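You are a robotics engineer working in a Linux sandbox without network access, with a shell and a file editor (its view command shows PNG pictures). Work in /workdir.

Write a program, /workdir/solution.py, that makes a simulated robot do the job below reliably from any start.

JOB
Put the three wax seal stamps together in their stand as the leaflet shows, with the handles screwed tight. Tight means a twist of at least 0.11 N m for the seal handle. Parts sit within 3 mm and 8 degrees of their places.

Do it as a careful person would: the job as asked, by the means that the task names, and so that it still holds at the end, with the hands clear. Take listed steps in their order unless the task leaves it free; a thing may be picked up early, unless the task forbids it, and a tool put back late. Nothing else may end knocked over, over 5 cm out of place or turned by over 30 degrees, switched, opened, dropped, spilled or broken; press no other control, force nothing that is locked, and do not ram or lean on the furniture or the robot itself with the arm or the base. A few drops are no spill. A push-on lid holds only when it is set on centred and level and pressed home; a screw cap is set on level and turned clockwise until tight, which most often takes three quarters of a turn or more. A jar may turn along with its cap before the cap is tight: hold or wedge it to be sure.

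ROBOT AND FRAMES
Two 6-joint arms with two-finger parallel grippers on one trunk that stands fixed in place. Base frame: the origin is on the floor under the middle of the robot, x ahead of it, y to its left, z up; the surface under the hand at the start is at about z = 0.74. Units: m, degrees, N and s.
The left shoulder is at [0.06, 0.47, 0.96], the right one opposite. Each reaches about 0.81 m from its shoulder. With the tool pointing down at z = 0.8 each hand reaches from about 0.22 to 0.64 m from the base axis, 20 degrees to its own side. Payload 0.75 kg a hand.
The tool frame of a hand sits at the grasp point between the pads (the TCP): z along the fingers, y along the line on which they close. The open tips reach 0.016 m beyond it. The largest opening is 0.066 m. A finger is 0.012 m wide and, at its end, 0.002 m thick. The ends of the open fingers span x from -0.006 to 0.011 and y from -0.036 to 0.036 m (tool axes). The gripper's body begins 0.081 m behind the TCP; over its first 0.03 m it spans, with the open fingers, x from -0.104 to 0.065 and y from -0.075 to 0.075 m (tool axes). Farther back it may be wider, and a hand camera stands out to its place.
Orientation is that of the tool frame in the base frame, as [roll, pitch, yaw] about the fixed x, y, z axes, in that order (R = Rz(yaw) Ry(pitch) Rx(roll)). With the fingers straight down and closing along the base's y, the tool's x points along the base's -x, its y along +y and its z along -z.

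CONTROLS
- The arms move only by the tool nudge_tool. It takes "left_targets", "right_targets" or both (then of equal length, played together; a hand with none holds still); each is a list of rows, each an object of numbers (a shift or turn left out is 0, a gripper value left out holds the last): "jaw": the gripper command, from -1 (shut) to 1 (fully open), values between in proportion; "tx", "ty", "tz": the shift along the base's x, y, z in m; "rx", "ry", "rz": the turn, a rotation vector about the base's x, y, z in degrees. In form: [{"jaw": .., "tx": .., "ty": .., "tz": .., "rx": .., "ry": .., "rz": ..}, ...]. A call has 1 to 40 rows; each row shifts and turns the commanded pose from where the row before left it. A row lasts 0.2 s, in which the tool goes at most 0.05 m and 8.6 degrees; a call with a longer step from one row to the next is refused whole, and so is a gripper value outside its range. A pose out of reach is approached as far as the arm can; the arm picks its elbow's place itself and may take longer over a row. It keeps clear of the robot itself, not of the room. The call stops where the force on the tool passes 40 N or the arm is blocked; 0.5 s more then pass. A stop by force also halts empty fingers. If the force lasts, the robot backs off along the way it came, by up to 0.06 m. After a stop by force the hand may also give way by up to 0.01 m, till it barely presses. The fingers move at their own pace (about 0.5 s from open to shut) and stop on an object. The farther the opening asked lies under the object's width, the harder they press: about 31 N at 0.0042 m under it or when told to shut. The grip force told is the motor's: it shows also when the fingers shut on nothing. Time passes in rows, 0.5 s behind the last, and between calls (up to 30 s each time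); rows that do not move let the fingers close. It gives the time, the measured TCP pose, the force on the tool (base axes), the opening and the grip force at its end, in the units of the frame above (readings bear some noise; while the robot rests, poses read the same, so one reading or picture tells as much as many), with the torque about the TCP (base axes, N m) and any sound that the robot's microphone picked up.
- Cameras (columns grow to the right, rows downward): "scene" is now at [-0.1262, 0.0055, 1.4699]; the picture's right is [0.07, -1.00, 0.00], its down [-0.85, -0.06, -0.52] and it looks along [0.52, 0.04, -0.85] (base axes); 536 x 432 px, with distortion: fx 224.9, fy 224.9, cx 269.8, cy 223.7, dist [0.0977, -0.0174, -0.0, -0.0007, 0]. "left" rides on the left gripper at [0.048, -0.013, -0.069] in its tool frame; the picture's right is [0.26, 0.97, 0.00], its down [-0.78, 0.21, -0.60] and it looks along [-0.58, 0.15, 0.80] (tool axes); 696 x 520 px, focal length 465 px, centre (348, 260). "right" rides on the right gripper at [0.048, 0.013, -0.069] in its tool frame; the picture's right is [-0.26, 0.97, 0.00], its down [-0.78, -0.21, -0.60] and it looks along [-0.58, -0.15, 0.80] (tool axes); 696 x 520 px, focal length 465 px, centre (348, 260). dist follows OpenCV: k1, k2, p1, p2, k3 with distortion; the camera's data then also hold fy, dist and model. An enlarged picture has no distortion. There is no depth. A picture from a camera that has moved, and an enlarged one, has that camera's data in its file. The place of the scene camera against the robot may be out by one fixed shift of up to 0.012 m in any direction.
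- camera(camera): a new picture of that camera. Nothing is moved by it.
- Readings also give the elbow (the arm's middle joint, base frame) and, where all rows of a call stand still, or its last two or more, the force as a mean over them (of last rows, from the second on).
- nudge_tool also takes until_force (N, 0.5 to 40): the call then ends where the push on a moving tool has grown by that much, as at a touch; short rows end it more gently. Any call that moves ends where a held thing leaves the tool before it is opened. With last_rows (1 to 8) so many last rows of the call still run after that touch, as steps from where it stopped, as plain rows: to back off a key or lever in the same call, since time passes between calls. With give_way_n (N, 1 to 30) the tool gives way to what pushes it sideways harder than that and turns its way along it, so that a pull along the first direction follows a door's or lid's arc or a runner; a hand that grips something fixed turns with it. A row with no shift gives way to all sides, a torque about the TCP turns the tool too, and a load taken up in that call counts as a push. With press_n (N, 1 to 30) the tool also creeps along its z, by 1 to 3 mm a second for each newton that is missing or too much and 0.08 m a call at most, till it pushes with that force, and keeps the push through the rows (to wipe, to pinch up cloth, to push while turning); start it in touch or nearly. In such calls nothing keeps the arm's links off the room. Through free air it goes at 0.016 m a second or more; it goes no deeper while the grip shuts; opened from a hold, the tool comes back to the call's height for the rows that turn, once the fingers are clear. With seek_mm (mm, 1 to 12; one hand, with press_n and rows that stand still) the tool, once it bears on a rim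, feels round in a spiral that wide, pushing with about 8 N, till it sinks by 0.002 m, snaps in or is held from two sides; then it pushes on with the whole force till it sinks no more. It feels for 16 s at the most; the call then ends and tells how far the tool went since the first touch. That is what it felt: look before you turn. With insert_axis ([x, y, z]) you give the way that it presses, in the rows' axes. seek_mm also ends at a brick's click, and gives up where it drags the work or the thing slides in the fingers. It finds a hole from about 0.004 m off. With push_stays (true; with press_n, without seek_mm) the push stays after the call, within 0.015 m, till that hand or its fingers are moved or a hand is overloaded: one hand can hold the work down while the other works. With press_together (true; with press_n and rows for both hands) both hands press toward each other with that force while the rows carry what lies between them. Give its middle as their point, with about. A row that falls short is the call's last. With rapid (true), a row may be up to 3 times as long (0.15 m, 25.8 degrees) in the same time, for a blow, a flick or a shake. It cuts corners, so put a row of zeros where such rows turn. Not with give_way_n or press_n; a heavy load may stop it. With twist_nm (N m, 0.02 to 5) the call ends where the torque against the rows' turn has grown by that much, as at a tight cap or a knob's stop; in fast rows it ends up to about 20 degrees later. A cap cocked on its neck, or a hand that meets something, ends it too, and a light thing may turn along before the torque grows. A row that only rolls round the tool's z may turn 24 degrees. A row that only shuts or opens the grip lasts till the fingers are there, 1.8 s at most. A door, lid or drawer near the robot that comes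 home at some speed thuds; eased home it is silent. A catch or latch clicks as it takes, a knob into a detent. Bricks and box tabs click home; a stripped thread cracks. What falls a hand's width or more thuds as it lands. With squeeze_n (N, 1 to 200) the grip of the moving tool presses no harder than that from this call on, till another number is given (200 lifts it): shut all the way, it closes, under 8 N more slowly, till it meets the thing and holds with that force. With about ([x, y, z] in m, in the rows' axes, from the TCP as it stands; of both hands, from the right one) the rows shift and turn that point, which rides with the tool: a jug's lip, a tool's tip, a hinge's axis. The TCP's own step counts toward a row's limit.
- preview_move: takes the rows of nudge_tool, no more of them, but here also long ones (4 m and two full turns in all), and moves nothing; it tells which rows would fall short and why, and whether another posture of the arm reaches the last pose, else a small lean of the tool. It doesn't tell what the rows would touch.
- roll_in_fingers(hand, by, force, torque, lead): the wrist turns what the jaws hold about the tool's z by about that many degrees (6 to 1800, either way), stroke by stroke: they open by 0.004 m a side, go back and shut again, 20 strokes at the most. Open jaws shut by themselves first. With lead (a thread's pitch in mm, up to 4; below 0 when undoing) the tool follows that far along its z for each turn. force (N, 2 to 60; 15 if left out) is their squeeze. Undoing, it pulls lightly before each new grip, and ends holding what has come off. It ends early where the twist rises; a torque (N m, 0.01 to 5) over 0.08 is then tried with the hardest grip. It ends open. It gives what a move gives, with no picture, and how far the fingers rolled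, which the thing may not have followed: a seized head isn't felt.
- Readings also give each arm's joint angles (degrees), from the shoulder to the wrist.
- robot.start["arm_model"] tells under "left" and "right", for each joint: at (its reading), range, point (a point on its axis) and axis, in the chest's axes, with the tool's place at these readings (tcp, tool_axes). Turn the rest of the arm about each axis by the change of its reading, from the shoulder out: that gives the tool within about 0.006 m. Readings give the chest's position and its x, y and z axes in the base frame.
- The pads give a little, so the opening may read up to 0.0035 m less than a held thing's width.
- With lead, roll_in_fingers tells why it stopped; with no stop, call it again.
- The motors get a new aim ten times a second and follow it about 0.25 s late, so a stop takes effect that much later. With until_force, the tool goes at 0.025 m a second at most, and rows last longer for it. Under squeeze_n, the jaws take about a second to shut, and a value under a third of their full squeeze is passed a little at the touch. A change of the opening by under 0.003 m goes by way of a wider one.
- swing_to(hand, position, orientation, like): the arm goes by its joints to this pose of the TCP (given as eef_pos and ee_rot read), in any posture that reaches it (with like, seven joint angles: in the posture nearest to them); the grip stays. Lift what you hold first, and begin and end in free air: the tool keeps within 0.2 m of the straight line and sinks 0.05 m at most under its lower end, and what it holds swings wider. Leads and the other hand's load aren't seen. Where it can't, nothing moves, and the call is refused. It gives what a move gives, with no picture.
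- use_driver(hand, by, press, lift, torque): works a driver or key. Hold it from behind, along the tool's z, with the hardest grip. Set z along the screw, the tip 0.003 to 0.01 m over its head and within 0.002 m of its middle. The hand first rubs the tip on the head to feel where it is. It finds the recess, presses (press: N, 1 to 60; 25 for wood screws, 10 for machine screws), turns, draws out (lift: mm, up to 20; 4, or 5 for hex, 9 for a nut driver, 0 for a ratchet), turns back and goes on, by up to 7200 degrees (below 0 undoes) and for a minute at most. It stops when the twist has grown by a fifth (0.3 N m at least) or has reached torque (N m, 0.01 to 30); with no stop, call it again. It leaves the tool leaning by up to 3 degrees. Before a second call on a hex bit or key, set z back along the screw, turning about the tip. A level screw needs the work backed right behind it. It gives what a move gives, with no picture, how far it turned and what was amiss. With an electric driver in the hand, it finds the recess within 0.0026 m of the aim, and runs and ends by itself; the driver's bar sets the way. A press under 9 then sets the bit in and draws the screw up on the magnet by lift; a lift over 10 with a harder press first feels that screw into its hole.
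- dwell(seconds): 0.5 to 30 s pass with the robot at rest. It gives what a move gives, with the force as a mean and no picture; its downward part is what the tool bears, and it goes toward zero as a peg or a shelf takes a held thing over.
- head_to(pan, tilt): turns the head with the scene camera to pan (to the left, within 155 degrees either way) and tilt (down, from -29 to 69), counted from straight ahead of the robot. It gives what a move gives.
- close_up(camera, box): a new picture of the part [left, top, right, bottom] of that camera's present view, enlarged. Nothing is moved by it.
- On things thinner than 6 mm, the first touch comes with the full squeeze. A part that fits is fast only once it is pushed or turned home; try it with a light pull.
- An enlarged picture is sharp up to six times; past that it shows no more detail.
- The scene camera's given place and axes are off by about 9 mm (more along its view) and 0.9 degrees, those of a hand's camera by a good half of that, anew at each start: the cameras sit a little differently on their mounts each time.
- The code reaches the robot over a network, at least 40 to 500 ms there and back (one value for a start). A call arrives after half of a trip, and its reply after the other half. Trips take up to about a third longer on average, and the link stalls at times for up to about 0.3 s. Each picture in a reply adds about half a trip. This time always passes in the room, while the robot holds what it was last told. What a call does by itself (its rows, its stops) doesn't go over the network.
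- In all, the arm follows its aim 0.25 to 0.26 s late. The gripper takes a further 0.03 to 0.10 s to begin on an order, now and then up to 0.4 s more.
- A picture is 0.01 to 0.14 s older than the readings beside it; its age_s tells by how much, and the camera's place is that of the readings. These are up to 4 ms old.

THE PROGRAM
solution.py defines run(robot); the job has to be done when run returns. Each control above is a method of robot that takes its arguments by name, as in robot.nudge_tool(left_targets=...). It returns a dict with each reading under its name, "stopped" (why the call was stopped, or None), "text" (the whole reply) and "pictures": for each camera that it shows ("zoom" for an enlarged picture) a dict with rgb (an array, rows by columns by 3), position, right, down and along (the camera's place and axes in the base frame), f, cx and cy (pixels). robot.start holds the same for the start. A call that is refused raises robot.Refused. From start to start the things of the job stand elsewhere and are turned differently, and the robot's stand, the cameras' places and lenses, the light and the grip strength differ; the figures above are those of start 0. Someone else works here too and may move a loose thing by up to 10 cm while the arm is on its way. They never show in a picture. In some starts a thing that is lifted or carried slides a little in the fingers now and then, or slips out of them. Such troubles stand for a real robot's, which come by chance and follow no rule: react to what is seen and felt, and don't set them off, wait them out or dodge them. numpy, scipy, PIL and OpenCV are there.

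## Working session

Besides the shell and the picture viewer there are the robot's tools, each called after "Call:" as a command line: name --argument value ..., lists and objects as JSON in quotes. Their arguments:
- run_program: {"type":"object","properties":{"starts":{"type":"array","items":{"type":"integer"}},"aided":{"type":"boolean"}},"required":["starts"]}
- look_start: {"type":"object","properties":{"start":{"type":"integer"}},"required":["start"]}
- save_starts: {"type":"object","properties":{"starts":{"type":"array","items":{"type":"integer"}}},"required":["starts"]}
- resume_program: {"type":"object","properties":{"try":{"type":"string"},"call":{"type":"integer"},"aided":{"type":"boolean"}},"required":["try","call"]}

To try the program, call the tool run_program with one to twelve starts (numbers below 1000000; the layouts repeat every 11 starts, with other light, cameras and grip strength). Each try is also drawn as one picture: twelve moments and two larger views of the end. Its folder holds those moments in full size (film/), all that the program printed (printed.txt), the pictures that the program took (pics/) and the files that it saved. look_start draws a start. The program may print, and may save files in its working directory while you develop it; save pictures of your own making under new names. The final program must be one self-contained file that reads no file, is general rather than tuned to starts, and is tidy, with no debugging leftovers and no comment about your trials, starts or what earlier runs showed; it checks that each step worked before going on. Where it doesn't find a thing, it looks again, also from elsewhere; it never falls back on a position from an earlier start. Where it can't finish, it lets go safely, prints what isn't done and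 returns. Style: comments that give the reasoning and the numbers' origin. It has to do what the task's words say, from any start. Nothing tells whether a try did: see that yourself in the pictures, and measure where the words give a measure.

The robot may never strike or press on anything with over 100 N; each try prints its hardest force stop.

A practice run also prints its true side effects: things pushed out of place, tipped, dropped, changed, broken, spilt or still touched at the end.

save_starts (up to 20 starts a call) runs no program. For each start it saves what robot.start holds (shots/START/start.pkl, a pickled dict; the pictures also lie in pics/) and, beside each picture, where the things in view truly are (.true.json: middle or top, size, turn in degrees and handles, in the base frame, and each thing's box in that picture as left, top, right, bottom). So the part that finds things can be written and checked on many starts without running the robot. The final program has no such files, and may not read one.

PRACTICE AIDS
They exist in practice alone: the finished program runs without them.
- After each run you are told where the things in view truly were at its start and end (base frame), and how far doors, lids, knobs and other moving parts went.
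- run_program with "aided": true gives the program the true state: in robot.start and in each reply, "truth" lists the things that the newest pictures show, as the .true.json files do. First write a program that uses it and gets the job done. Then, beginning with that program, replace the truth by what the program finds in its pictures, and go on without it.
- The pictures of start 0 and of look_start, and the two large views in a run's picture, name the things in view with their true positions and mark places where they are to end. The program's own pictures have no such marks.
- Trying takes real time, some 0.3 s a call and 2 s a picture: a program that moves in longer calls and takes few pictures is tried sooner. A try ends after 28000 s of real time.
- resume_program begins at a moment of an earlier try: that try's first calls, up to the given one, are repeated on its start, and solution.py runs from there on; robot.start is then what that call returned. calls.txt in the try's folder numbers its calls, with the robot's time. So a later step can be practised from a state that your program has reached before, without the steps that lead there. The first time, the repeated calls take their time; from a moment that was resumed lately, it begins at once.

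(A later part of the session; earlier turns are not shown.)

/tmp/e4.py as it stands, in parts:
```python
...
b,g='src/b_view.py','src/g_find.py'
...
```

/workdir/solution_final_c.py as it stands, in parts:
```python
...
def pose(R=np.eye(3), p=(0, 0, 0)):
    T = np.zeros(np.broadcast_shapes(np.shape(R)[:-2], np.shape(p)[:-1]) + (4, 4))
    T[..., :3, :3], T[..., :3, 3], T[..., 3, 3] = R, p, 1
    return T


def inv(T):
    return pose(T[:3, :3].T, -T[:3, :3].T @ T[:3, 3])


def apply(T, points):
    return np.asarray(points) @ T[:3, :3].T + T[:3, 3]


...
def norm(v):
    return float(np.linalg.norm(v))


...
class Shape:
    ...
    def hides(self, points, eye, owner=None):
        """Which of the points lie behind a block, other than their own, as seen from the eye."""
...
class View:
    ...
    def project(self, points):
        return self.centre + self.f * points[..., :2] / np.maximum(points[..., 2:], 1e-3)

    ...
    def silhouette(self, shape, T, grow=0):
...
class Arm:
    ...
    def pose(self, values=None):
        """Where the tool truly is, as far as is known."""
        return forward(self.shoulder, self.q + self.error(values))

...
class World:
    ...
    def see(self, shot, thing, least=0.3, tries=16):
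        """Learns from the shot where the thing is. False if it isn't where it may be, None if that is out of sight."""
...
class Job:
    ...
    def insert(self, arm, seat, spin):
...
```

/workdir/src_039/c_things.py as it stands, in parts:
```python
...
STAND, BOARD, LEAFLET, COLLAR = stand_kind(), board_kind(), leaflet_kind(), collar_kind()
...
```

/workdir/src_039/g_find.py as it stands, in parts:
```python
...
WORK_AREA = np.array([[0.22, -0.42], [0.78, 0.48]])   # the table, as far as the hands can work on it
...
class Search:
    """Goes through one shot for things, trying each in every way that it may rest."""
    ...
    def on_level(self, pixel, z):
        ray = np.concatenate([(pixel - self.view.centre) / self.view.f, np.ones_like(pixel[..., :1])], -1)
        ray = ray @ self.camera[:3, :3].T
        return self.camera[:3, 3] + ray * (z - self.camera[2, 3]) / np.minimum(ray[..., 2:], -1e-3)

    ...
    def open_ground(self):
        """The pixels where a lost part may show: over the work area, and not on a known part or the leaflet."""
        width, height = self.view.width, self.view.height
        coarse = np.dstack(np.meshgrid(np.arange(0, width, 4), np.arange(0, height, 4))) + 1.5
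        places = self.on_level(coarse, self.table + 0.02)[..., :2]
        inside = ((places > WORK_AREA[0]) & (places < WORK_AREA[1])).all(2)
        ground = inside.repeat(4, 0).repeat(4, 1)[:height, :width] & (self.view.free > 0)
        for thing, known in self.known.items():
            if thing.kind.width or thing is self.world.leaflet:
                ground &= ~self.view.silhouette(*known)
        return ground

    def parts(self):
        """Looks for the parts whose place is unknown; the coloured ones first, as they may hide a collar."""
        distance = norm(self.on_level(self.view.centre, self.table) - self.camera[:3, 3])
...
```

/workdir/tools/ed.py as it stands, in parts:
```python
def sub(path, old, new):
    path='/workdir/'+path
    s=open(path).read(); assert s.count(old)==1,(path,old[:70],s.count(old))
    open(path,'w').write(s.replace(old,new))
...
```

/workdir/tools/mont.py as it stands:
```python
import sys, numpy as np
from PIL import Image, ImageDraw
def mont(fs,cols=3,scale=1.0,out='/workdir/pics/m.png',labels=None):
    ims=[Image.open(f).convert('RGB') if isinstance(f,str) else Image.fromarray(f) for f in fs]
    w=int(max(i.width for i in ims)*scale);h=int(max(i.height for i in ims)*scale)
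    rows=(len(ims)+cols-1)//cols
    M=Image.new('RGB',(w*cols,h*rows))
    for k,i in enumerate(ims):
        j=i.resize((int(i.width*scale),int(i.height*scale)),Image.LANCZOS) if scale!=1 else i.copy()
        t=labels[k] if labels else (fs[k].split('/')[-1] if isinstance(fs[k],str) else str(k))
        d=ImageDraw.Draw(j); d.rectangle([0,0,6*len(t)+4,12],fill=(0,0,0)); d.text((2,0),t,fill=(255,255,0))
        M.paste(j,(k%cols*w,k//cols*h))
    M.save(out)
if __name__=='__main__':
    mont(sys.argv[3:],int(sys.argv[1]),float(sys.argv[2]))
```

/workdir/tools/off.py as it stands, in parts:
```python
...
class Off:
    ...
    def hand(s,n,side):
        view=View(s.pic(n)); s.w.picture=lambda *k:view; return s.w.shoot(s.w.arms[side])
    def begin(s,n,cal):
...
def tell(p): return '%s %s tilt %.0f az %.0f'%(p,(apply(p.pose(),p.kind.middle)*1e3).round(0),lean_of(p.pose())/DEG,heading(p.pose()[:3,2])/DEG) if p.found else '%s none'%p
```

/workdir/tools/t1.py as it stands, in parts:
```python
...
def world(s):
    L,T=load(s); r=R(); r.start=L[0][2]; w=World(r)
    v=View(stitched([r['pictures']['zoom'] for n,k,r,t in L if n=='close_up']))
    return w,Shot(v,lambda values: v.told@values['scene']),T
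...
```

```bash
cd /workdir && cat src/f_world.py src/b_view.py
```

```text
# ---------------------------------------------------------------- things and sightings

class Thing:
    """Something whose pose is believed relative to its base: the table, another thing, or an arm."""

    def __init__(self, belief, kind):
        self.belief, self.kind, self.shape = belief, kind, kind.shape
        self.base, self.found, self.missed, self.failed_grips = None, False, False, []

    def __str__(self):
        return self.kind.name

    def put(self, base, T, doubt):
        self.base, self.found = base, True
        self.belief.put(self, T, doubt)

    @property
    def loose(self):
        return self.found and self.base is None

    @property
    def local(self):
        return self.belief.value[self]

    def pose(self, values=None):
        values = values or self.belief.value
        if self.base is None:
            return shifted(values[self], UP * values["table"])
        return self.base.pose(values) @ values[self]


class Shot:
    """A picture, with its camera's pose as a function of what is believed."""

    def __init__(self, view, camera, arm=None):
        self.view, self.camera, self.arm = view, camera, arm


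class World:
    """The robot's cameras and what they have shown."""

    def __init__(self, robot):
        self.link, self.belief = Link(robot), Belief()
        self.stand, self.board, self.leaflet = (Thing(self.belief, kind) for kind in (STAND, BOARD, LEAFLET))
        self.dies = [Thing(self.belief, die) for _, die, _ in STAMPS]
        self.collars = [Thing(self.belief, COLLAR) for _ in STAMPS]
        self.handles = [Thing(self.belief, handle) for _, _, handle in STAMPS]
        self.parts = self.dies + self.collars + self.handles
        self.arms = [Arm(self.link, self.belief, name) for name in ("left", "right")]
        self.belief.put("table", [TABLE], np.array([[(3 * MM) ** 2]]))
        self.belief.put("scene", np.eye(4), covariance(8 * MM, 0.7 * DEG))
        for arm in self.arms:
            told = View(robot.start["pictures"][arm.name]).told
            arm.told_mount = inv(forward(arm.shoulder, arm.q)) @ told
            self.belief.put((arm.name, "mount"), arm.told_mount, covariance(5 * MM, 0.4 * DEG))

    @property
    def things(self):
        """All whose place is known."""
        return [thing for thing in [self.stand, self.board, self.leaflet] + self.parts if thing.found]

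    @property
    def table(self):
        return float(self.belief.value["table"][0])

    def picture(self, camera, zoom=1):
        if zoom == 1:
            return View(self.link.call("camera", camera=camera)["pictures"][camera])
        middle = np.array(self.link.robot.start["pictures"][camera]["rgb"].shape[1::-1]) / 2
        box = np.r_[middle * (1 - 1 / zoom), middle * (1 + 1 / zoom)].astype(int).tolist()
        return View(self.link.call("close_up", camera=camera, box=box)["pictures"]["zoom"])

    def overlook(self, points):
        """The scene camera's sharpest view of all these points, from as many enlargements as that takes."""
        whole = self.link.call("camera", camera="scene")["pictures"]["scene"]
        axes = np.array([whole["right"], whole["down"], whole["along"]])
        lens = np.array([[whole["f"], 0, whole["cx"]], [0, whole.get("fy", whole["f"]), whole["cy"]], [0, 0, 1]])
        pixels = cv2.projectPoints((points - whole["position"]) @ axes.T, np.zeros(3), np.zeros(3), lens,
                                   np.array(whole.get("dist", [0] * 5), float))[0][:, 0]
        size = np.array(whole["rgb"].shape[1::-1])
        tile = np.ceil(size / 6)
        low, high = pixels.min(0).clip(0, size), pixels.max(0).clip(0, size)
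        counts = np.ceil((high - low) / (tile - 4)).astype(int).clip(1)
        pictures = []
        for k in np.ndindex(*counts):
            corner = ((low + high - tile) / 2 + (k - (counts - 1) / 2) * (tile - 4)).clip(0, size - tile)
            box = np.r_[corner, corner + tile].astype(int).tolist()
            pictures.append(self.link.call("close_up", camera="scene", box=box)["pictures"]["zoom"])
        view = View(stitched(pictures))
        return Shot(view, lambda values: view.told @ values["scene"])

    def find_mount(self, arm):
        """Finds where the hand's camera truly sits, from its view of the fingers at two openings."""
        sights = []
        for width in (50 * MM, 14 * MM):
            Move(arm).open(width).run()
            sights.append((self.picture(arm.name), finger_shape(arm.width)))

        def relation(values):
            return inv(values[arm.name, "mount"])

        T, _, S = self.belief.expect(relation)
        view, shape = sights[0]
        found = max((view.slide(shape, shifted(T, UP * depth * MM), 90, blur=6) for depth in range(-12, 13, 4)),
                    key=lambda found: found[0])[1]
        fit = fit_pose(sights, pose(T[:3, :3], found[:3, 3]), np.linalg.inv(S), (16, 12, 8, 6, 4, 3, 2, 1.5, 1.5),
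                       expected=T)
        if fit.support > 0.4:
            self.belief.learn(relation, fit.shift, fit.doubt)
        return fit.support > 0.4

    def shoot(self, arm, zoom=1):
        """A picture from a hand's camera."""
        view = self.picture(arm.name, zoom)
        q = inverse(arm.shoulder, view.told @ inv(arm.told_mount))
        # The arm's error is taken to change once its joints have gone some 20 degrees, or 5 at the shoulder.
        gone = norm((q - arm.last_seen) / np.array([10, 10, 20, 40, 20, 40]) / DEG)
        self.belief.fade((arm.name, "wander"), np.exp(-0.03 - gone), arm.WANDER)
        arm.last_seen = q
        return Shot(view, lambda v: forward(arm.shoulder, q + arm.error(v)) @ v[arm.name, "mount"], arm)

    def relation(self, shot, thing):
        if shot.arm is not None and thing.base is shot.arm:
            return lambda values: inv(values[shot.arm.name, "mount"]) @ values[thing]
        return lambda values: inv(shot.camera(values)) @ thing.pose(values)

    def in_front(self, shot, thing):
        """The shapes that may hide some of the thing, with their poses in the camera's frame."""
        values, view = self.belief.value, shot.view
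        pixels = view.project(apply(self.relation(shot, thing)(values), thing.shape.points))
        low, high = pixels.min(0), pixels.max(0)
        others = []
        for other in self.things:
            if other is not thing and other is not self.leaflet:
                T = self.relation(shot, other)(values)
                points = apply(T, other.shape.points)
                pixels = view.project(points)
                if points[:, 2].max() > 0 and (pixels.max(0) > low).all() and (pixels.min(0) < high).all():
                    others.append((other.shape, T))
        return others + self.fingers(shot)

    def fingers(self, shot):
        back = inv(shot.camera(self.belief.value))
        return [(finger_mask(arm.width), back @ arm.pose()) for arm in self.arms if arm is shot.arm or not arm.parked]

    def fit(self, shot, thing, tries):
        """Fits the thing to the shot, searching a little more widely than its place is in doubt."""
        T, _, known = self.belief.expect(self.relation(shot, thing))
        view, others = shot.view, self.in_front(shot, thing)
        points = view.outline(thing.shape, T, others, spacing=8)[0]
        if len(points) < 6:
            return Fit(T)
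        middle = points.mean(0)
        S = known + covariance(1.5 * MM, 1.5 * DEG, about=middle - T[:3, 3])
        starts = [T]
        if tries:
            # Poses are drawn that differ in all but their place in the picture, which the slide finds.
            H = view.jacobian(np.array([middle, middle]), np.eye(2), T[:3, 3])
            reach = 3.5 * np.sqrt(np.linalg.eigvalsh(H @ S @ H.T)[-1]) + 3
            gain = S @ H.T @ np.linalg.inv(H @ S @ H.T + 0.01 * np.eye(2))
            draws = np.random.default_rng(0).standard_normal((tries, 6)) @ np.linalg.cholesky(S).T
            on_thing, found = apply(inv(T), middle), []
            for d in np.vstack([np.zeros(6), draws]):
                d = d - gain @ H @ d
                score, slid = view.slide(thing.shape, nudged(T, d), reach, others, blur=3)
                ray = unit(apply(slid, on_thing))
                start = nudged(T, d + gain @ (view.project(ray) - view.project(middle)))
                here = apply(start, on_thing)
                found.append((score, shifted(start, ray * norm(here) - here)))
            starts += [start for _, start in sorted(found, key=lambda f: -f[0])[:2 + tries // 16]]
        fits = [fit_pose([(view, thing.shape)], start, np.linalg.inv(S), others=others, expected=T) for start in starts]
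        for fit in fits:
            fit.doubt = fit.doubt + self.slack(thing.kind, T, middle)
            fit.surprise = float(fit.shift @ np.linalg.solve(known + fit.doubt, fit.shift))
        return max(fits, key=lambda fit: fit.support - 0.002 * fit.surprise)

    @staticmethod
    def slack(kind, T, middle):
        """What no number of edge points takes from a fit's doubt. Bevels and gloss make a part look up to
        1 % larger or smaller, that is, nearer or farther. A round part's spin doesn't show at all."""
        side, turn, depth = (0.12 * MM, 0.5 * DEG, 0.008) if kind.width else (0.3 * MM, 0.25 * DEG, 0.0025)
        doubt = covariance(side, turn, about=middle - T[:3, 3])
        doubt[:3, :3] += np.outer(depth * middle, depth * middle)
        return doubt + covariance(0, [0, 0, 1], T[:3, :3]) * bool(kind.width and not kind.period)

    def see(self, shot, thing, least=0.3, tries=16):
        """Learns from the shot where the thing is. False if it isn't where it may be, None if that is out of sight."""
        fit = self.fit(shot, thing, tries)
        # A few edges far from where they should be are another thing's: a handle's foot looks like a collar.
        if fit.support < least or fit.count < (100 if fit.surprise > 25 else 20):
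            return False if fit.count >= 50 and fit.support < least / 2 else None
        if fit.surprise > 12:   # beyond chance: the thing has been nudged, or the arm has given
            self.belief.loosen(thing, covariance(0.7 * MM, 0.4 * DEG))
            if shot.arm:
                self.belief.loosen((shot.arm.name, "wander"), Arm.WANDER)
        self.belief.learn(self.relation(shot, thing), fit.shift, fit.doubt)
        return True


# ---------------------------------------------------------------- fitting shapes to pictures

UNSEEN = 40   # of 255, what a hidden stretch of outline scores: about as much as chance gives one in sight
BORDER = 240  # pixels round the edge maps, for outlines that slide out of the picture


class View:
    """One picture with its colour gradients. Poses that it is given are in the camera's frame."""

    def __init__(self, picture):
        self.rgb = np.ascontiguousarray(picture["rgb"][..., :3])
        self.height, self.width = self.rgb.shape[:2]
        self.f = picture["f"]
        self.centre = np.array([picture["cx"], picture["cy"]]) - 0.5   # to array indices
        axes = np.array([picture["right"], picture["down"], picture["along"]]).T
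        self.told = pose(Rotation.from_matrix(axes).as_matrix(), picture["position"])
        # Logarithms make an edge on the dark stand count like one on the bright board. The two
        # colour channels are blind to shadows, so they weigh more.
        r, g, b = np.moveaxis(np.log(self.rgb.astype(np.float32) + 24), 2, 0)
        self.tone = np.dstack([cv2.GaussianBlur((r + 2 * g + b) / 4, (0, 0), 1.0),
                               cv2.GaussianBlur(1.5 * (r - g), (0, 0), 1.4),
                               cv2.GaussianBlur(1.2 * ((r + g) / 2 - b), (0, 0), 1.4)])
        self.gx = cv2.Scharr(self.tone, -1, 1, 0, scale=1 / 32)
        self.gy = cv2.Scharr(self.tone, -1, 0, 1, scale=1 / 32)
        # An edge has to stand out from the grain, which the median gradient measures.
        grain = np.median(np.sqrt((self.gx[::4, ::4] ** 2 + self.gy[::4, ::4] ** 2).sum(2)))
        self.faint = max(0.008, 2.0 * float(grain))
        self.free = np.ones((self.height, self.width), np.uint8)
        self.free[:2] = self.free[-2:] = self.free[:, :2] = self.free[:, -2:] = 0
        if "covered" in picture:
            self.free &= cv2.erode(picture["covered"].astype(np.uint8), np.ones((7, 7)))
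        self._maps = {}

    def tint(self, name):
        """From 0 to 1, how surely each pixel has that colour. Wood stays under 0.5 and 0.6 in the two
        colour channels, and a colour cast moves them by about 0.1."""
        red, yellow = self.tone[..., 1], self.tone[..., 2]
        excess = {"red": red - 0.55, "teal": -red - 0.25, "gold": np.minimum(yellow - 0.6, 0.9 - red)}[name]
        return np.clip(excess / 0.25, 0, 1)

    def gradient_products(self):
        pairs = (self.gx, self.gx), (self.gx, self.gy), (self.gy, self.gy)
        return [np.einsum("ijk,ijk->ij", a, b) for a, b in pairs]

    def roundness(self, radius):
        """High where edges of all directions lie within that radius, as at a small round thing."""
        xx, xy, yy = self.gradient_products()
        total = xx + yy + (2 * self.faint) ** 2
        xx, xy, yy = (cv2.GaussianBlur(m / total, (0, 0), 0.7 * radius) for m in (xx, xy, yy))
        return (xx + yy) / 2 - np.hypot((xx - yy) / 2, xy)

    def project(self, points):
        return self.centre + self.f * points[..., :2] / np.maximum(points[..., 2:], 1e-3)

    def ray(self, pixel):
        return unit(np.r_[(np.asarray(pixel) - self.centre) / self.f, 1])

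    def silhouette(self, shape, T, grow=0):
        mask = np.zeros((self.height, self.width), np.uint8)
        for _, points in shape.blocks:
            points = apply(T, shape.points[points])
            if points[:, 2].min() > 2 * MM:
                hull = cv2.convexHull(np.clip(self.project(points), -3e4, 3e4).astype(np.float32))
                cv2.fillConvexPoly(mask, np.round(hull * 4).astype(np.int32), 1, shift=2)
        if grow:
            kernel = cv2.getStructuringElement(cv2.MORPH_ELLIPSE, (2 * abs(grow) + 1,) * 2)
            mask = (cv2.dilate if grow > 0 else cv2.erode)(mask, kernel)
        return mask > 0

    def is_free(self, pixels):
        u, v = np.round(pixels).astype(int).T
        inside = (u >= 0) & (u < self.width) & (v >= 0) & (v < self.height)
        return inside & (self.free[v.clip(0, self.height - 1), u.clip(0, self.width - 1)] > 0)

    def outline(self, shape, T, others=(), spacing=3.0, clip=True):
        """The shape's edges in sight: points in space, pixels, and the edges' normals in the picture."""
        eye = inv(T)[:3, 3]
        ids, along = shape.seen_edges(eye, spacing * max(norm(eye), 0.08) / self.f)
        points, tangents = shape.on_edges(ids, along)
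        points, tangents = apply(T, points), tangents @ T[:3, :3].T
        pixels = self.project(points)
        keep = np.flatnonzero((points[:, 2] > 0.015) & (self.is_free(pixels) if clip else True))
        for other, where in others:
            back = inv(where)
            keep = keep[~other.hides(apply(back, points[keep]), back[:3, 3])]
        points, pixels = points[keep], pixels[keep]
        way = unit(self.project(points + 1e-4 * tangents[keep]) - pixels)
        return points, pixels, np.c_[way[:, 1], -way[:, 0]]

    def find_edges(self, pixels, normals, reach):
        """Along each normal: the offsets tried, and the strength (0 to 1) of the edges found at them."""
        s = np.arange(-np.ceil(reach) - 1, np.ceil(reach) + 1.1, 0.5 if reach < 6 else 1.0)
        at = (pixels[:, None] + s[:, None] * normals[:, None]).astype(np.float32)
        gx, gy = (cv2.remap(g, at, None, cv2.INTER_LINEAR) for g in (self.gx, self.gy))
        nx, ny = normals[:, 0, None, None], normals[:, 1, None, None]
        across = np.linalg.norm(nx * gx + ny * gy, axis=2)
        clean = np.maximum(across - 1.5 * np.linalg.norm(ny * gx - nx * gy, axis=2), 0)[:, 1:-1]
        before, here, after = across[:, :-2], across[:, 1:-1], across[:, 2:]
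        peak = (here > before) & (here >= after) & (cv2.remap(self.free, at, None, cv2.INTER_NEAREST)[:, 1:-1] > 0)
        bend = np.minimum(before - 2 * here + after, -1e-9)
        offsets = s[1:-1] + (s[1] - s[0]) * np.clip(0.5 * (before - after) / bend, -0.5, 0.5)
        strength = clean ** 2 / (clean ** 2 + self.faint ** 2) * (1 + clean / (clean + 0.05)) / 2
        return offsets, np.where(peak, strength, 0)

    def match(self, pixels, normals, reach):
        """For each point the offset of its likeliest edge, and a weight that fades with that offset."""
        offsets, strength = self.find_edges(pixels, normals, 2 * reach)
        worth = strength * np.exp(-0.5 * (offsets / reach) ** 2)
        best = np.arange(len(pixels)), worth.argmax(1)
        return offsets[best], worth[best]

    def jacobian(self, points, normals, origin):
        """Pixels that edge points move along their normals, by shift and by turn about the origin."""
        z = points[:, 2:]
        by_shift = self.f / z * np.c_[normals, -np.sum(normals * points[:, :2], 1, keepdims=True) / z]
        return np.c_[by_shift, np.cross(points - origin, by_shift)]

    def edge_maps(self, blur):
        """For twelve directions, how well each pixel passes for an edge with that normal."""
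        if blur not in self._maps:
            xx, xy, yy = self.gradient_products()
            kernel = cv2.getStructuringElement(cv2.MORPH_ELLIPSE, (2 * blur + 1,) * 2)
            maps = np.full((12, self.height + 2 * BORDER, self.width + 2 * BORDER), UNSEEN, np.uint8)
            for a, edges in zip(np.arange(12, dtype=np.float32) * np.pi / 12, maps[:, BORDER:-BORDER, BORDER:-BORDER]):
                across = np.maximum(np.cos(a) ** 2 * xx + np.sin(2 * a) * xy + np.sin(a) ** 2 * yy, 0)
                clean = np.maximum(np.sqrt(across) - 1.5 * np.sqrt(np.maximum(xx + yy - across, 0)), 0) ** 2
                clean /= clean + (1.5 * self.faint) ** 2
                clean = (cv2.dilate(clean, kernel) + cv2.GaussianBlur(clean, (0, 0), 0.7)) / 2
                edges[:] = np.where(self.free > 0, 255 * clean, UNSEEN)
            self._maps[blur] = maps
        return self._maps[blur]

    def slide(self, shape, T, reach, others=(), blur=2, most=160):
        """Slides the shape's outline over the picture by up to `reach` pixels: best score, and its pose."""
        _, pixels, normals = self.outline(shape, T, others, clip=False)
        reach = int(min(reach, BORDER // 2))
        near = (np.abs(pixels - [self.width / 2, self.height / 2])
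                < np.array([self.width, self.height]) / 2 + reach - 2).all(1)
        if near.sum() < 8:
            return 0.0, T
        take = np.flatnonzero(near)
        take = take[np.linspace(0, len(take) - 1, min(most, len(take))).astype(int)]
        maps = self.edge_maps(blur)
        bins = np.round(np.arctan2(normals[take, 1], normals[take, 0]) * 12 / np.pi).astype(int) % 12
        total = np.zeros((2 * reach + 1,) * 2, np.float32)
        for k, (u, v) in zip(bins, np.round(pixels[take]).astype(int) + BORDER - reach):
            total += maps[k, v:v + 2 * reach + 1, u:u + 2 * reach + 1]
        _, score, _, best = cv2.minMaxLoc(total)
        middle = pixels[take].mean(0)
        swing = rot(np.cross(self.ray(middle), self.ray(middle + best - reach)))
        return score / 255 / len(take), pose(swing) @ T


def stitched(pictures):
    """One picture out of enlarged ones that a camera took from one place."""
    f = max(p["f"] for p in pictures)
    corners = np.array([(np.array([(0, 0), p["rgb"].shape[1::-1]]) - (p["cx"], p["cy"])) * f / p["f"]
                        for p in pictures])
    centre = -corners.min((0, 1))
    size = tuple(np.ceil(corners.max((0, 1)) + centre).astype(int).tolist())
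    total = 0
    for picture, (u, v) in zip(pictures, corners[:, 0] + centre):
        scale = f / picture["f"]
        inward = [np.minimum(np.arange(n), np.arange(n)[::-1]) for n in picture["rgb"].shape[:2]]
        weight = np.minimum.outer(*inward).astype(np.float32)[..., None]   # fades the seams
        warp = np.array([[scale, 0, u + (scale - 1) / 2], [0, scale, v + (scale - 1) / 2]])
        total = total + cv2.warpAffine(np.dstack([picture["rgb"][..., :3] * weight, weight]), warp, size)
    rgb = (total[..., :3] / np.maximum(total[..., 3:], 1e-6)).round().astype(np.uint8)
    return dict(pictures[0], rgb=rgb, covered=total[..., 3] > 0, f=f, cx=centre[0], cy=centre[1])


class Fit:
    """A shape's pose T as fitted to edges, `count` points of them, of which the share `support` was found.

    By the edges alone the pose lies `shift` off the expected one, with the covariance `doubt`.
    """

    def __init__(self, T, support=0.0, count=0, shift=np.zeros(6), doubt=np.eye(6)):
        self.T, self.support, self.count, self.shift, self.doubt = T, support, count, shift, doubt
        self.surprise = 0.0   # the squared shift, in standard deviations


def fit_pose(sights, T, prior, reaches=(6, 4, 3, 2, 1.5, 1.2, 1.2), others=(), expected=None):
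    """Pulls shapes that share one pose onto the edges of views from one place; `sights` pairs them.

    `prior` is the information (6x6) that holds the pose near `expected`; `reaches` are in pixels.
    """
    expected = T if expected is None else expected
    for reach in reaches:
        rows = []
        for view, shape in sights:
            points, pixels, normals = view.outline(shape, T, others)
            if len(points) >= 8:
                offsets, weights = view.match(pixels, normals, reach)
                # Neighbouring points err alike, and bevels blur an edge by about 0.1 mm: a point
                # is worth much less than its own sharpness suggests.
                error = np.hypot(0.35, 0.1 * MM * view.f / points[:, 2]) * 4 * max(1, reach / 2)
                rows.append(np.c_[view.jacobian(points, normals, T[:3, 3]), offsets, weights, error])
        if not rows:
            return Fit(T)
        rows = np.vstack(rows)
        J, offsets, weights, error = rows[:, :6], rows[:, 6], rows[:, 7], rows[:, 8]
        step = np.zeros(6)
        for _ in range(3):
            w = weights / error ** 2 / (1 + ((offsets - J @ step) / (0.6 * reach)) ** 2)
            information = J.T @ (w[:, None] * J)
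            step = np.linalg.solve(information + prior, J.T @ (w * offsets) - prior @ change(T, expected))
        T = nudged(T, step)
    doubt = np.linalg.inv(information + np.eye(6))   # a metre or a radian, where the edges tell nothing
    return Fit(T, float(np.mean(weights)), len(weights), doubt @ (information + prior) @ change(T, expected), doubt)
```

```bash
cd /workdir && python3 - <<'EOF'
import cv2,numpy as np
fs=['runs/042_start209/fit033.jpg','runs/042_start107/fit032.jpg','runs/042_start203/fit034.jpg','runs/042_start209/pics/057_right.png']
ims=[cv2.resize(cv2.imread(f),(696,520)) for f in fs]
cv2.imwrite('/tmp/m.png',np.vstack([np.hstack(ims[:2]),np.hstack(ims[2:])]))
EOF
for s in 209 107 203; do ls runs/042_start$s/pics | grep png | tr '\n' ' '; echo; done; cat tools/dev.py; ls shots | tr '\n' ' '
```

```text
000_left.png 000_right.png 000_scene.png 005_scene.png 006_zoom.png 007_zoom.png 008_zoom.png 009_zoom.png 010_zoom.png 011_zoom.png 012_zoom.png 013_zoom.png 016_left.png 018_left.png 022_left.png 025_left.png 029_right.png 031_right.png 035_right.png 039_right.png 044_right.png 049_left.png 054_right.png 057_right.png 062_left.png 067_left.png 
000_left.png 000_right.png 000_scene.png 005_scene.png 006_zoom.png 007_zoom.png 008_zoom.png 009_zoom.png 010_zoom.png 011_zoom.png 014_left.png 016_left.png 020_left.png 023_left.png 027_right.png 029_right.png 033_right.png 036_right.png 041_left.png 046_right.png 051_left.png 053_left.png 056_left.png 059_left.png 
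000_left.png 000_right.png 000_scene.png 004_scene.png 005_zoom.png 006_zoom.png 007_zoom.png 008_zoom.png 009_zoom.png 010_zoom.png 011_zoom.png 012_zoom.png 015_left.png 017_left.png 021_left.png 024_left.png 028_right.png 030_right.png 034_right.png 036_right.png 042_right.png 044_right.png 049_left.png 054_right.png 059_left.png 061_left.png 
import sys, glob, pickle, json
sys.path.insert(0,'/workdir/tools')
from mont import mont
import numpy as np
np.set_printoptions(suppress=True,linewidth=200,precision=2)
for _f in sorted(glob.glob('/workdir/src/*.py')): exec(compile(open(_f).read(),_f,'exec'))
def draw(view,items,gamma=0.7,scale=1,crop=None):
    im=(255*(view.rgb/255.)**gamma).astype(np.uint8)
    if scale!=1: im=cv2.resize(im,None,fx=scale,fy=scale,interpolation=cv2.INTER_CUBIC)
    cols=[(0,255,0),(255,0,255),(0,200,255),(255,0,0),(0,0,255)]
    allp=[]
    for k,(sh,T) in enumerate(items):
        _,px,_=view.outline(sh,T,[o for j,o in enumerate(items) if j!=k],spacing=4/scale)
        allp.append(px)
        for u,v in ((px+.5)*scale-.5).round().astype(int): im[max(v,0):v+1,max(u,0):u+2]=cols[k%5]
    if crop and len(allp[0]):
        c=((allp[0].min(0)+allp[0].max(0))/2*scale).astype(int)
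        im=cv2.getRectSubPix(im,(crop,crop),(float(c[0]),float(c[1])))
    return im
def loadpic(path):
    from PIL import Image
    p=json.load(open(path.replace('.png','.json'))); p['rgb']=np.array(Image.open(path).convert('RGB')); return p
0 1 10 11 12 13 14 15 16 17 18 19 2 205 209 3 4 5 6 7 8 9 
```

View /tmp/m.png

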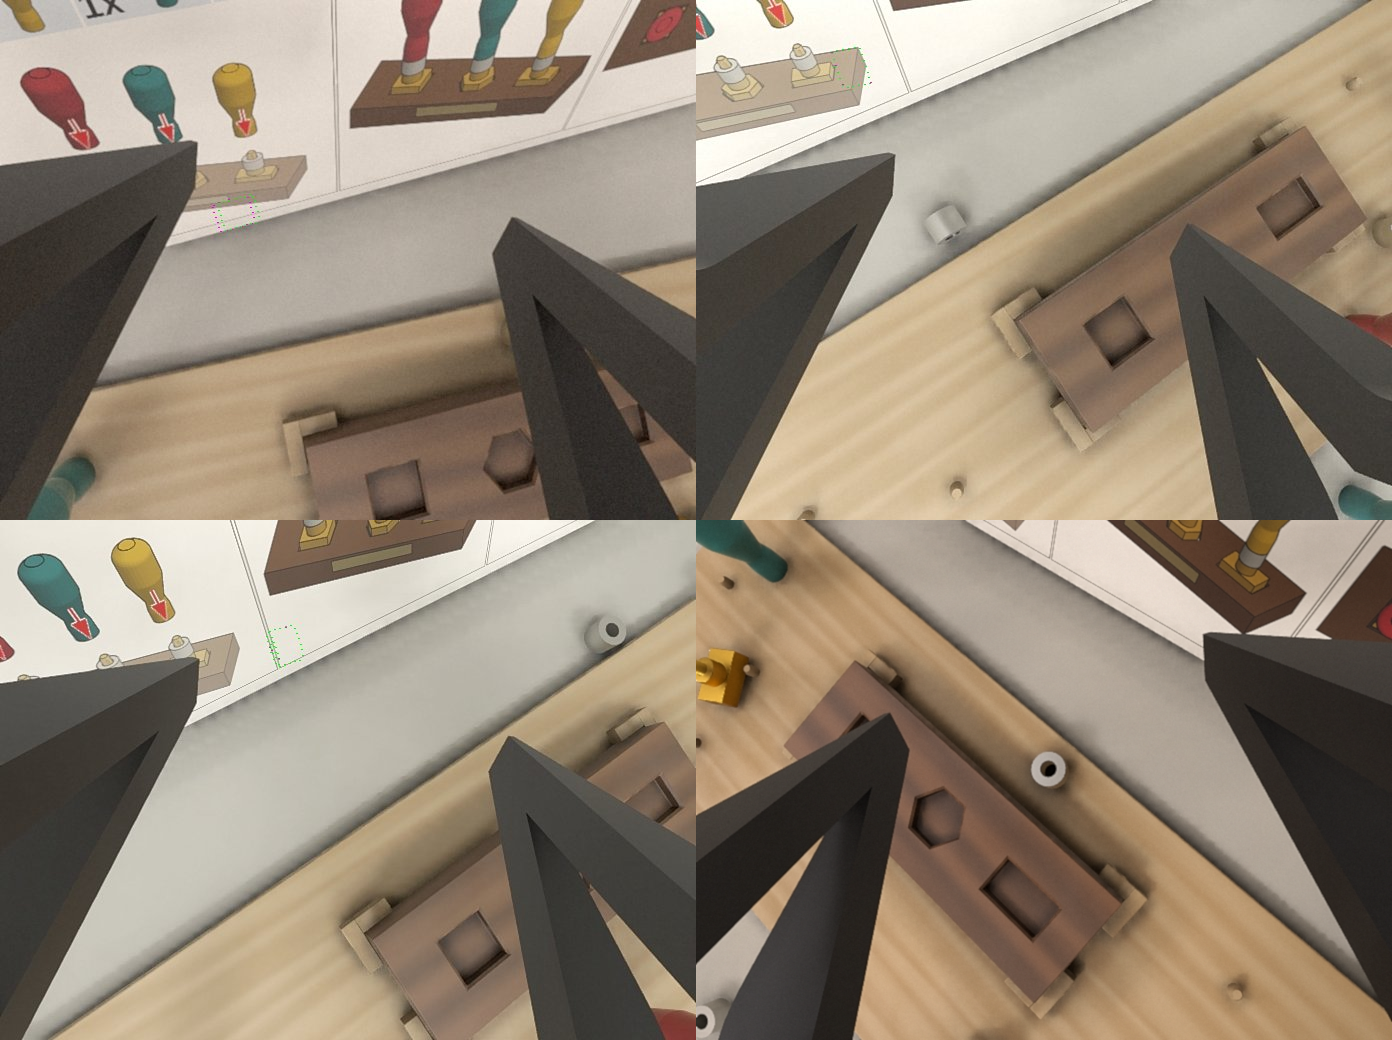

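```bash
cd /workdir && grep -n "def hides" -A22 src/*.py; grep -n "LEAFLET" -B3 -A3 src/c_things.py; grep -n leaflet runs/042_start*/dbg.txt | cut -c1-160; grep -n "def viewpoint" -A25 src/h_plan.py
```

```text
src/a_geom.py:196:    def hides(self, points, eye, owner=None):
src/a_geom.py-197-        """Which of the points lie behind a block, other than their own, as seen from the eye."""
src/a_geom.py-198-        hidden = np.zeros(len(points), bool)
src/a_geom.py-199-        for k, (faces, _) in enumerate(self.blocks):
src/a_geom.py-200-            normals, offsets = self.planes[faces, :3], self.planes[faces, 3]
src/a_geom.py-201-            here = points @ normals.T - offsets + 0.05 * MM
src/a_geom.py-202-            there = normals @ eye - offsets
src/a_geom.py-203-            cross = here / np.where(np.abs(here - there) < 1e-12, 1e-12, here - there)
src/a_geom.py-204-            enter = np.where(here > 0, np.where(there > 0, 2.0, cross), 0.0).max(1)
src/a_geom.py-205-            leave = np.where((here <= 0) & (there > 0), cross, 1.0).min(1)
src/a_geom.py-206-            hidden |= (enter < leave) & (True if owner is None else owner != k)
src/a_geom.py-207-        return hidden
src/a_geom.py-208-
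src/a_geom.py-209-    def seen_edges(self, eye, step):
src/a_geom.py-210-        """Points about every `step` along the edges in sight: edge numbers and fractions along them."""
src/a_geom.py-211-        facing = (self.planes[:, :3] @ eye - self.planes[:, 3]) / norm(eye)
src/a_geom.py-212-        a, b = facing[self.edges[:, 2]], facing[self.edges[:, 3]]
src/a_geom.py-213-        # On a face that is seen nearly edge on, a crease can't be told from the outline beside it.
src/a_geom.py-214-        ids = np.flatnonzero(((a > 0) != (b > 0)) | (self.crease & (np.minimum(a, b) > 0.08)))
src/a_geom.py-215-        start, end = self.points[self.edges[ids, 0]], self.points[self.edges[ids, 1]]
src/a_geom.py-216-        length = np.linalg.norm(np.cross(end - start, unit(start - eye)), axis=1) + 1e-9
src/a_geom.py-217-        total = np.cumsum(length)
src/a_geom.py-218-        s = np.arange(step / 2, total[-1], step)
111-    return Kind("leaflet", shape, [slab(4, 420, 0, 306)], [(ry(29.5 * DEG), 0)])
112-
113-
114:STAND, BOARD, LEAFLET, COLLAR = stand_kind(), board_kind(), leaflet_kind(), collar_kind()
115-BOARD_FROM_STAND = pose(p=(-25 * MM, 0, -BOARD_TOP))
116-
117-
runs/042_start107/dbg.txt:3:[10 5s]     see True #3 s leaflet sup 0.75 n 524 sur 5.7 d [-6.3 -0.6  5.3  0.3  0.3 -0.2] 0.0s 
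runs/042_start203/dbg.txt:3:[12 5s]     see True #3 s leaflet sup 0.81 n 549 sur 4.2 d [-5.7 -0.   4.9  0.2 -0.1 -0.3] 0.0s 
runs/042_start209/dbg.txt:3:[12 5s]     see True #3 s leaflet sup 0.79 n 569 sur 4.9 d [-5.4 -1.9  4.9 -0.4  0.2  0. ] 0.0s 
119:    def viewpoint(self, arm, target, azimuth, lean, distance=0.25):
120-        """A tool pose from which the hand's camera looks at the target, about as wished; None if there is none."""
121-        tools = pose(GRID, target - GRID @ apply(arm.told_mount, UP * distance))
122-        cost = (self.costs(arm, tools, OPENING, 0) + (wrap(AZIMUTHS[:, None] - azimuth) / (25 * DEG)) ** 2
123-                + ((LEANS - lean) / (20 * DEG)) ** 2)
124-        balls = hand_balls(arm, OPENING)
125-        balls[:, 4] = 30 * MM
126-        able = np.isfinite(cost)
127-        if able.any():
128-            cost[able] += np.where(np.min(list(self.leeway(tools[able], balls).values()), 0) < 1, np.inf, 0)
129-        return tools[cheapest(cost)] if np.isfinite(cost.min()) else None
130-
131-    def spots(self, avoid):
132-        """A few free places on the table between the robot and the board, where both arms work at ease."""
133-        places = np.array([(x, y, self.table) for x in np.arange(0.27, 0.42, 0.02)
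134-                           for y in np.arange(-0.3, 0.31, 0.02)])
135-        worth = -2 * np.abs(places[:, 1])
136-        for owner, share in self.leeway(pose(p=places), np.array([[0, 0, 5 * MM, 0, 0.1]])).items():
137-            if owner != "table":
138-                worth -= np.where(share < 0.45, np.inf, 2 * (1 - share) ** 2)
139-        for point in avoid:
140-            worth[np.linalg.norm((places - point)[:, :2], axis=1) < 0.14] -= 10
141-        spots = []
142-        while len(spots) < 5 and np.isfinite(worth.max()):
143-            spots.append(places[worth.argmax()])
144-            worth[np.linalg.norm(places - spots[-1], axis=1) < 0.07] = -np.inf
```

```bash
cd /workdir && python3 - <<'EOF'
import sys; sys.path.insert(0,'tools')
from ed import sub
sub('src/g_find.py','''        places = self.on_level(coarse, self.table + 0.02)[..., :2]
        inside = ((places > WORK_AREA[0]) & (places < WORK_AREA[1])).all(2)
        ground = inside.repeat(4, 0).repeat(4, 1)[:height, :width] & (self.view.free > 0)
        for thing, known in self.known.items():
            if thing.kind.width or thing is self.world.leaflet:
                ground &= ~self.view.silhouette(*known)
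''','''        places = self.on_level(coarse, self.table + 0.02)
        inside = ((places[..., :2] > WORK_AREA[0]) & (places[..., :2] < WORK_AREA[1])).all(2)
        if self.world.leaflet.found:   # it shows pictures of the parts, and may reach back past a hand's camera
            back = inv(self.world.leaflet.pose())
            inside[inside] = ~LEAFLET.shape.hides(apply(back, places[inside]), apply(back, self.camera[:3, 3]))
        ground = inside.repeat(4, 0).repeat(4, 1)[:height, :width] & (self.view.free > 0)
        for thing, known in self.known.items():
            if thing.kind.width:
                ground &= ~self.view.silhouette(*known)
''')
EOF
sed -n 100,113p src/c_things.py
cat > /tmp/ld.py <<'EOF'
import sys; sys.path.insert(0,'/workdir/tools')
from off import *
import copy
RUNS={209:(5,[(16,18,22,25),(29,31,35,39)],[(44,1),(49,0),(54,1),(57,1),(62,0),(67,0)]),
      107:(5,[(14,16,20,23),(27,29,33,36)],[(41,0),(46,1),(51,0),(53,0),(56,0),(59,0)]),
      203:(4,[(15,17,21,24),(28,30,34,36)],[(42,1),(44,1),(49,0),(54,1),(59,0),(61,0)])}
_acc=Search.accept
def acc(self,thing,s):
    r=_acc(self,thing,s); print('      accept',r,'score %.2f'%s.score,tell(thing)); return r
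Search.accept=acc
ims=[]
for st,(n,cal,views) in RUNS.items():
    os.makedirs('/workdir/shots/%d'%st,exist_ok=True) if 0 else None
    o=Off('042_start%d'%st,st); o.begin(n,cal); w=o.w
    for p in w.parts: print(tell(p))
    for k,side in views:
        sh=o.hand(k,side); print(st,'pic',k,w.see(sh,w.stand))
        ims.append(cv2.resize((sh.view.rgb*np.where(Search(w,sh).open_ground(),1,.4)[...,None]).astype(np.uint8),(348,260)))
        for p in w.parts:
            saved=copy.copy(vars(w.belief)); saved={a:(dict(b) if isinstance(b,dict) else list(b) if isinstance(b,list) else b.copy() if hasattr(b,'copy') else b) for a,b in saved.items()}
            was=apply(p.pose(),p.kind.middle); px=sh.view.project(apply(inv(sh.camera(w.belief.value)),was))
            p.found=False
            Search.accept=lambda se,t,s:(lambda r:(print('   %s px %s: %s score %.2f off %.0f mm'%(t,px.round(0),r,s.score,1e3*norm(apply(t.pose(),t.kind.middle)-was))),r)[1])(_acc(se,t,s))
            Search(w,sh).parts()
            vars(w.belief).update(saved); p.found=True
    Search.accept=acc
cv2.imwrite('/tmp/m.png',np.vstack([np.hstack(ims[i:i+6]) for i in range(0,18,6)])[...,::-1])
EOF
for s in 107 203; do mkdir -p shots/$s; cp runs/042_start$s/start.pkl shots/$s/; done; sed -i 's/os.makedirs.*//' /tmp/ld.py; time python3 /tmp/ld.py
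```

```text
def board_kind():
    pegs = [(35, 225), (5, 165), (-55, 165), (60, -165), (-20, -225), (-55, -165)]
    shape = Shape().block([ring(rectangle(200, 530) * MM, z) for z in (0, BOARD_TOP)])
    return Kind("board", shape, [slab(200, 530, 0, 9)] + [post(3.5, 9, 17, peg) for peg in pegs])


def leaflet_kind():
    shape = Shape().block([ring(rectangle(1, 420) * MM, z * MM) for z in (0, 306)])
    frame = np.array([(-0.6, y, z) for y, z in ((202, 8), (-202, 8), (-202, 280), (202, 280))])
    shape.mark(frame * MM, np.array([-1, 0, 0]))
    return Kind("leaflet", shape, [slab(4, 420, 0, 306)], [(ry(29.5 * DEG), 0)])


      accept True score 0.59 stand [536.   4. 761.] tilt 0 az 70
      accept True score 0.71 leaflet [764.   2. 874.] tilt 30 az 5
      accept True score 0.60 red handle [ 517. -257.  785.] tilt 0 az 27
      accept True score 0.63 teal handle [572. 211. 786.] tilt 0 az -28
      accept True score 0.65 yellow handle [ 299. -109.  777.] tilt 0 az -21
      accept True score 0.47 hexagonal die [262. 251. 762.] tilt 0 az -132
      accept True score 0.46 oblong die [498. 182. 771.] tilt 0 az 156
      accept True score 0.40 square die [448. -96. 771.] tilt 0 az 16
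      accept True score 0.54 collar [344.  44. 747.] tilt 0 az -33
      accept True score 0.49 collar [ 471. -245.  756.] tilt 0 az -25
      accept True score 0.45 collar [588. -19. 756.] tilt 0 az 4
cal 22 True True
cal 25 True True
cal 35 True True
cal 39 True True
square die [448. -82. 769.] tilt 0 az 60
hexagonal die [259. 263. 760.] tilt 0 az -141
oblong die [496. 197. 769.] tilt 0 az 148
collar [343.  57. 746.] tilt 0 az -31
collar [ 473. -231.  754.] tilt 0 az -23
collar [588.  -4. 754.] tilt 0 az 6
red handle [ 519. -242.  783.] tilt 0 az 29
teal handle [569. 226. 784.] tilt 0 az -12
yellow handle [299. -96. 775.] tilt 0 az -16
209 pic 44 True
   square die px [354. 254.]: True score 0.42 off 0 mm
   collar px [ 99. 206.]: True score 0.64 off 1 mm
   collar px [582. 438.]: True score 0.54 off 1 mm
   collar px [452. -14.]: False score 0.20 off 82 mm
209 pic 49 True
   collar px [347. 268.]: True score 0.57 off 1 mm
   yellow handle px [567.  35.]: True score 0.52 off 2 mm
209 pic 54 None
   square die px [101. 142.]: True score 0.41 off 1 mm
   collar px [-115.  179.]: False score 0.41 off 315 mm
   collar px [-115.  179.]: False score 0.41 off 315 mm
   collar px [-115.  179.]: False score 0.41 off 315 mm
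   collar px [-115.  179.]: True score 0.25 off 317 mm
   collar px [356. 251.]: True score 0.62 off 2 mm
   collar px [ 127. -143.]: False score 0.41 off 256 mm
   collar px [ 127. -143.]: False score 0.41 off 256 mm
   collar px [ 127. -143.]: False score 0.41 off 256 mm
   collar px [ 127. -143.]: True score 0.25 off 254 mm
   red handle px [421. 183.]: True score 0.81 off 3 mm
209 pic 57 True
   oblong die px [  6. 151.]: True score 0.46 off 1 mm
   collar px [ 15. 498.]: True score 0.26 off 345 mm
   collar px [564. 781.]: True score 0.26 off 408 mm
   collar px [354. 251.]: True score 0.65 off 0 mm
   teal handle px [33. 15.]: True score 0.28 off 2 mm
209 pic 62 True
   oblong die px [448. 359.]: True score 0.46 off 2 mm
   collar px [701. 455.]: True score 0.27 off 343 mm
   collar px [922. 122.]: True score 0.27 off 363 mm
   collar px [630.  97.]: True score 0.61 off 0 mm
   teal handle px [353. 268.]: True score 0.59 off 1 mm
209 pic 67 True
   collar px [501. 814.]: True score 0.32 off 348 mm
   collar px [887. 437.]: True score 0.32 off 439 mm
   collar px [521. 333.]: True score 0.32 off 185 mm
      accept True score 0.71 stand [585.  23. 760.] tilt 0 az 22
      accept True score 0.65 leaflet [814.  29. 873.] tilt 30 az -4
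      accept True score 0.53 red handle [496. -46. 785.] tilt 0 az 77
      accept True score 0.66 teal handle [415.  11. 776.] tilt 0 az 54
      accept True score 0.57 yellow handle [ 544. -172.  785.] tilt 0 az -143
      accept True score 0.41 hexagonal die [ 409. -177.  761.] tilt 0 az -29
      accept True score 0.40 oblong die [594. 332. 761.] tilt 0 az 65
      accept True score 0.39 square die [399. 144. 761.] tilt 0 az 92
      accept True score 0.60 collar [ 529. -102.  755.] tilt 0 az 0
      accept True score 0.56 collar [569. 380. 746.] tilt 0 az 21
      accept True score 0.41 collar [671. 123. 749.] tilt 89 az 0
cal 20 True True
cal 23 True True
cal 33 True True
cal 36 True True
square die [412. 139. 761.] tilt 0 az 92
hexagonal die [ 418. -182.  761.] tilt 0 az -47
oblong die [610. 325. 761.] tilt 0 az 53
collar [ 538. -109.  756.] tilt 0 az -2
collar [585. 373. 747.] tilt 0 az 16
collar [684. 114. 750.] tilt 89 az -0
red handle [506. -52. 786.] tilt 0 az 73
teal handle [426.   6. 777.] tilt 0 az -6
yellow handle [ 552. -179.  786.] tilt 0 az -119
107 pic 41 True
   square die px [345. 268.]: True score 0.40 off 2 mm
   teal handle px [485.  72.]: True score 0.70 off 1 mm
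107 pic 46 True
   hexagonal die px [312. 538.]: True score 0.27 off 1 mm
   collar px [357. 261.]: True score 0.67 off 0 mm
   red handle px [217. 234.]: True score 0.25 off 1 mm
   yellow handle px [490. 338.]: True score 0.69 off 1 mm
107 pic 51 None
   oblong die px [424. 192.]: True score 0.40 off 2 mm
   collar px [350. 265.]: True score 0.60 off 0 mm
107 pic 53 True
   collar px [755. 318.]: True score 0.33 off 350 mm
   collar px [-75. 731.]: True score 0.33 off 279 mm
   collar px [344. 268.]: True score 0.58 off 3 mm
107 pic 56 True
   square die px [229. 497.]: True score 0.54 off 1 mm
   hexagonal die px [503.  49.]: True score 0.38 off 1 mm
   collar px [291.  25.]: True score 0.61 off 0 mm
   red handle px [285.  99.]: True score 0.76 off 1 mm
   teal handle px [347. 271.]: True score 0.58 off 0 mm
107 pic 59 True
   collar px [698. 231.]: True score 0.31 off 326 mm
   collar px [-167.  778.]: True score 0.31 off 328 mm
   collar px [251. 227.]: True score 0.51 off 3 mm
      accept True score 0.64 stand [549.  23. 760.] tilt 0 az 160
      accept True score 0.72 leaflet [785.  11. 874.] tilt 30 az -3
      accept True score 0.51 red handle [462.  29. 785.] tilt 0 az 130
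      accept True score 0.65 teal handle [528. 271. 785.] tilt 0 az -91
      accept True score 0.51 yellow handle [ 453. -281.  751.] tilt 82 az -90
      accept True score 0.44 hexagonal die [514. 371. 761.] tilt 0 az 168
      accept True score 0.40 oblong die [343. 118. 761.] tilt 0 az -71
      accept True score 0.40 square die [ 617. -235.  769.] tilt 0 az -99
      accept True score 0.54 collar [ 609. -189.  755.] tilt 0 az -33
      accept True score 0.49 collar [599. 320. 746.] tilt 0 az 6
      accept True score 0.49 collar [632. -97. 746.] tilt 0 az 91
cal 21 True True
cal 24 True True
cal 34 True True
cal 36 True True
square die [ 614. -234.  769.] tilt 0 az -97
hexagonal die [512. 372. 761.] tilt 0 az 166
oblong die [340. 119. 761.] tilt 0 az -68
collar [ 606. -188.  755.] tilt 0 az -32
collar [597. 321. 746.] tilt 0 az 7
collar [629. -96. 746.] tilt 0 az 88
red handle [459.  31. 785.] tilt 0 az 128
teal handle [525. 273. 785.] tilt 0 az -50
yellow handle [ 449. -279.  751.] tilt 82 az -90
203 pic 42 True
   square die px [356. 251.]: True score 0.42 off 4 mm
   collar px [283. 231.]: True score 0.67 off 3 mm
   collar px [-278.  -33.]: True score 0.45 off 511 mm
   collar px [179. 138.]: True score 0.70 off 1 mm
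203 pic 44 True
   square die px [443. 279.]: True score 0.54 off 2 mm
   hexagonal die px [-379.   42.]: True score 0.21 off 616 mm
   collar px [356. 256.]: True score 0.65 off 2 mm
   collar px [-260.  -30.]: True score 0.40 off 510 mm
   collar px [237. 152.]: True score 0.71 off 1 mm
203 pic 49 None
   hexagonal die px [311. 458.]: True score 0.48 off 1 mm
   collar px [1036.   26.]: True score 0.33 off 510 mm
   collar px [350. 263.]: True score 0.59 off 1 mm
   collar px [910.  30.]: True score 0.33 off 420 mm
203 pic 54 True
   square die px [590. 451.]: True score 0.50 off 2 mm
   hexagonal die px [-258.   35.]: True score 0.22 off 615 mm
   collar px [482. 396.]: True score 0.65 off 2 mm
   collar px [-129.  -19.]: True score 0.49 off 510 mm
   collar px [357. 253.]: True score 0.68 off 1 mm
203 pic 59 True
   hexagonal die px [192. 360.]: True score 0.48 off 1 mm
   collar px [842. -95.]: True score 0.26 off 504 mm
   collar px [214. 190.]: True score 0.57 off 1 mm
   collar px [725. -77.]: True score 0.26 off 414 mm
   teal handle px [346. 262.]: True score 0.70 off 1 mm
203 pic 61 True
   collar px [739.  72.]: False score 0.29 off 171 mm
   collar px [739.  72.]: True score 0.29 off 173 mm
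   collar px [-57. 650.]: False score 0.29 off 396 mm
   collar px [-57. 650.]: True score 0.29 off 389 mm
   collar px [604. 116.]: True score 0.66 off 1 mm
real	1m46.963s
user	1m47.028s
sys	0m0.639s
```

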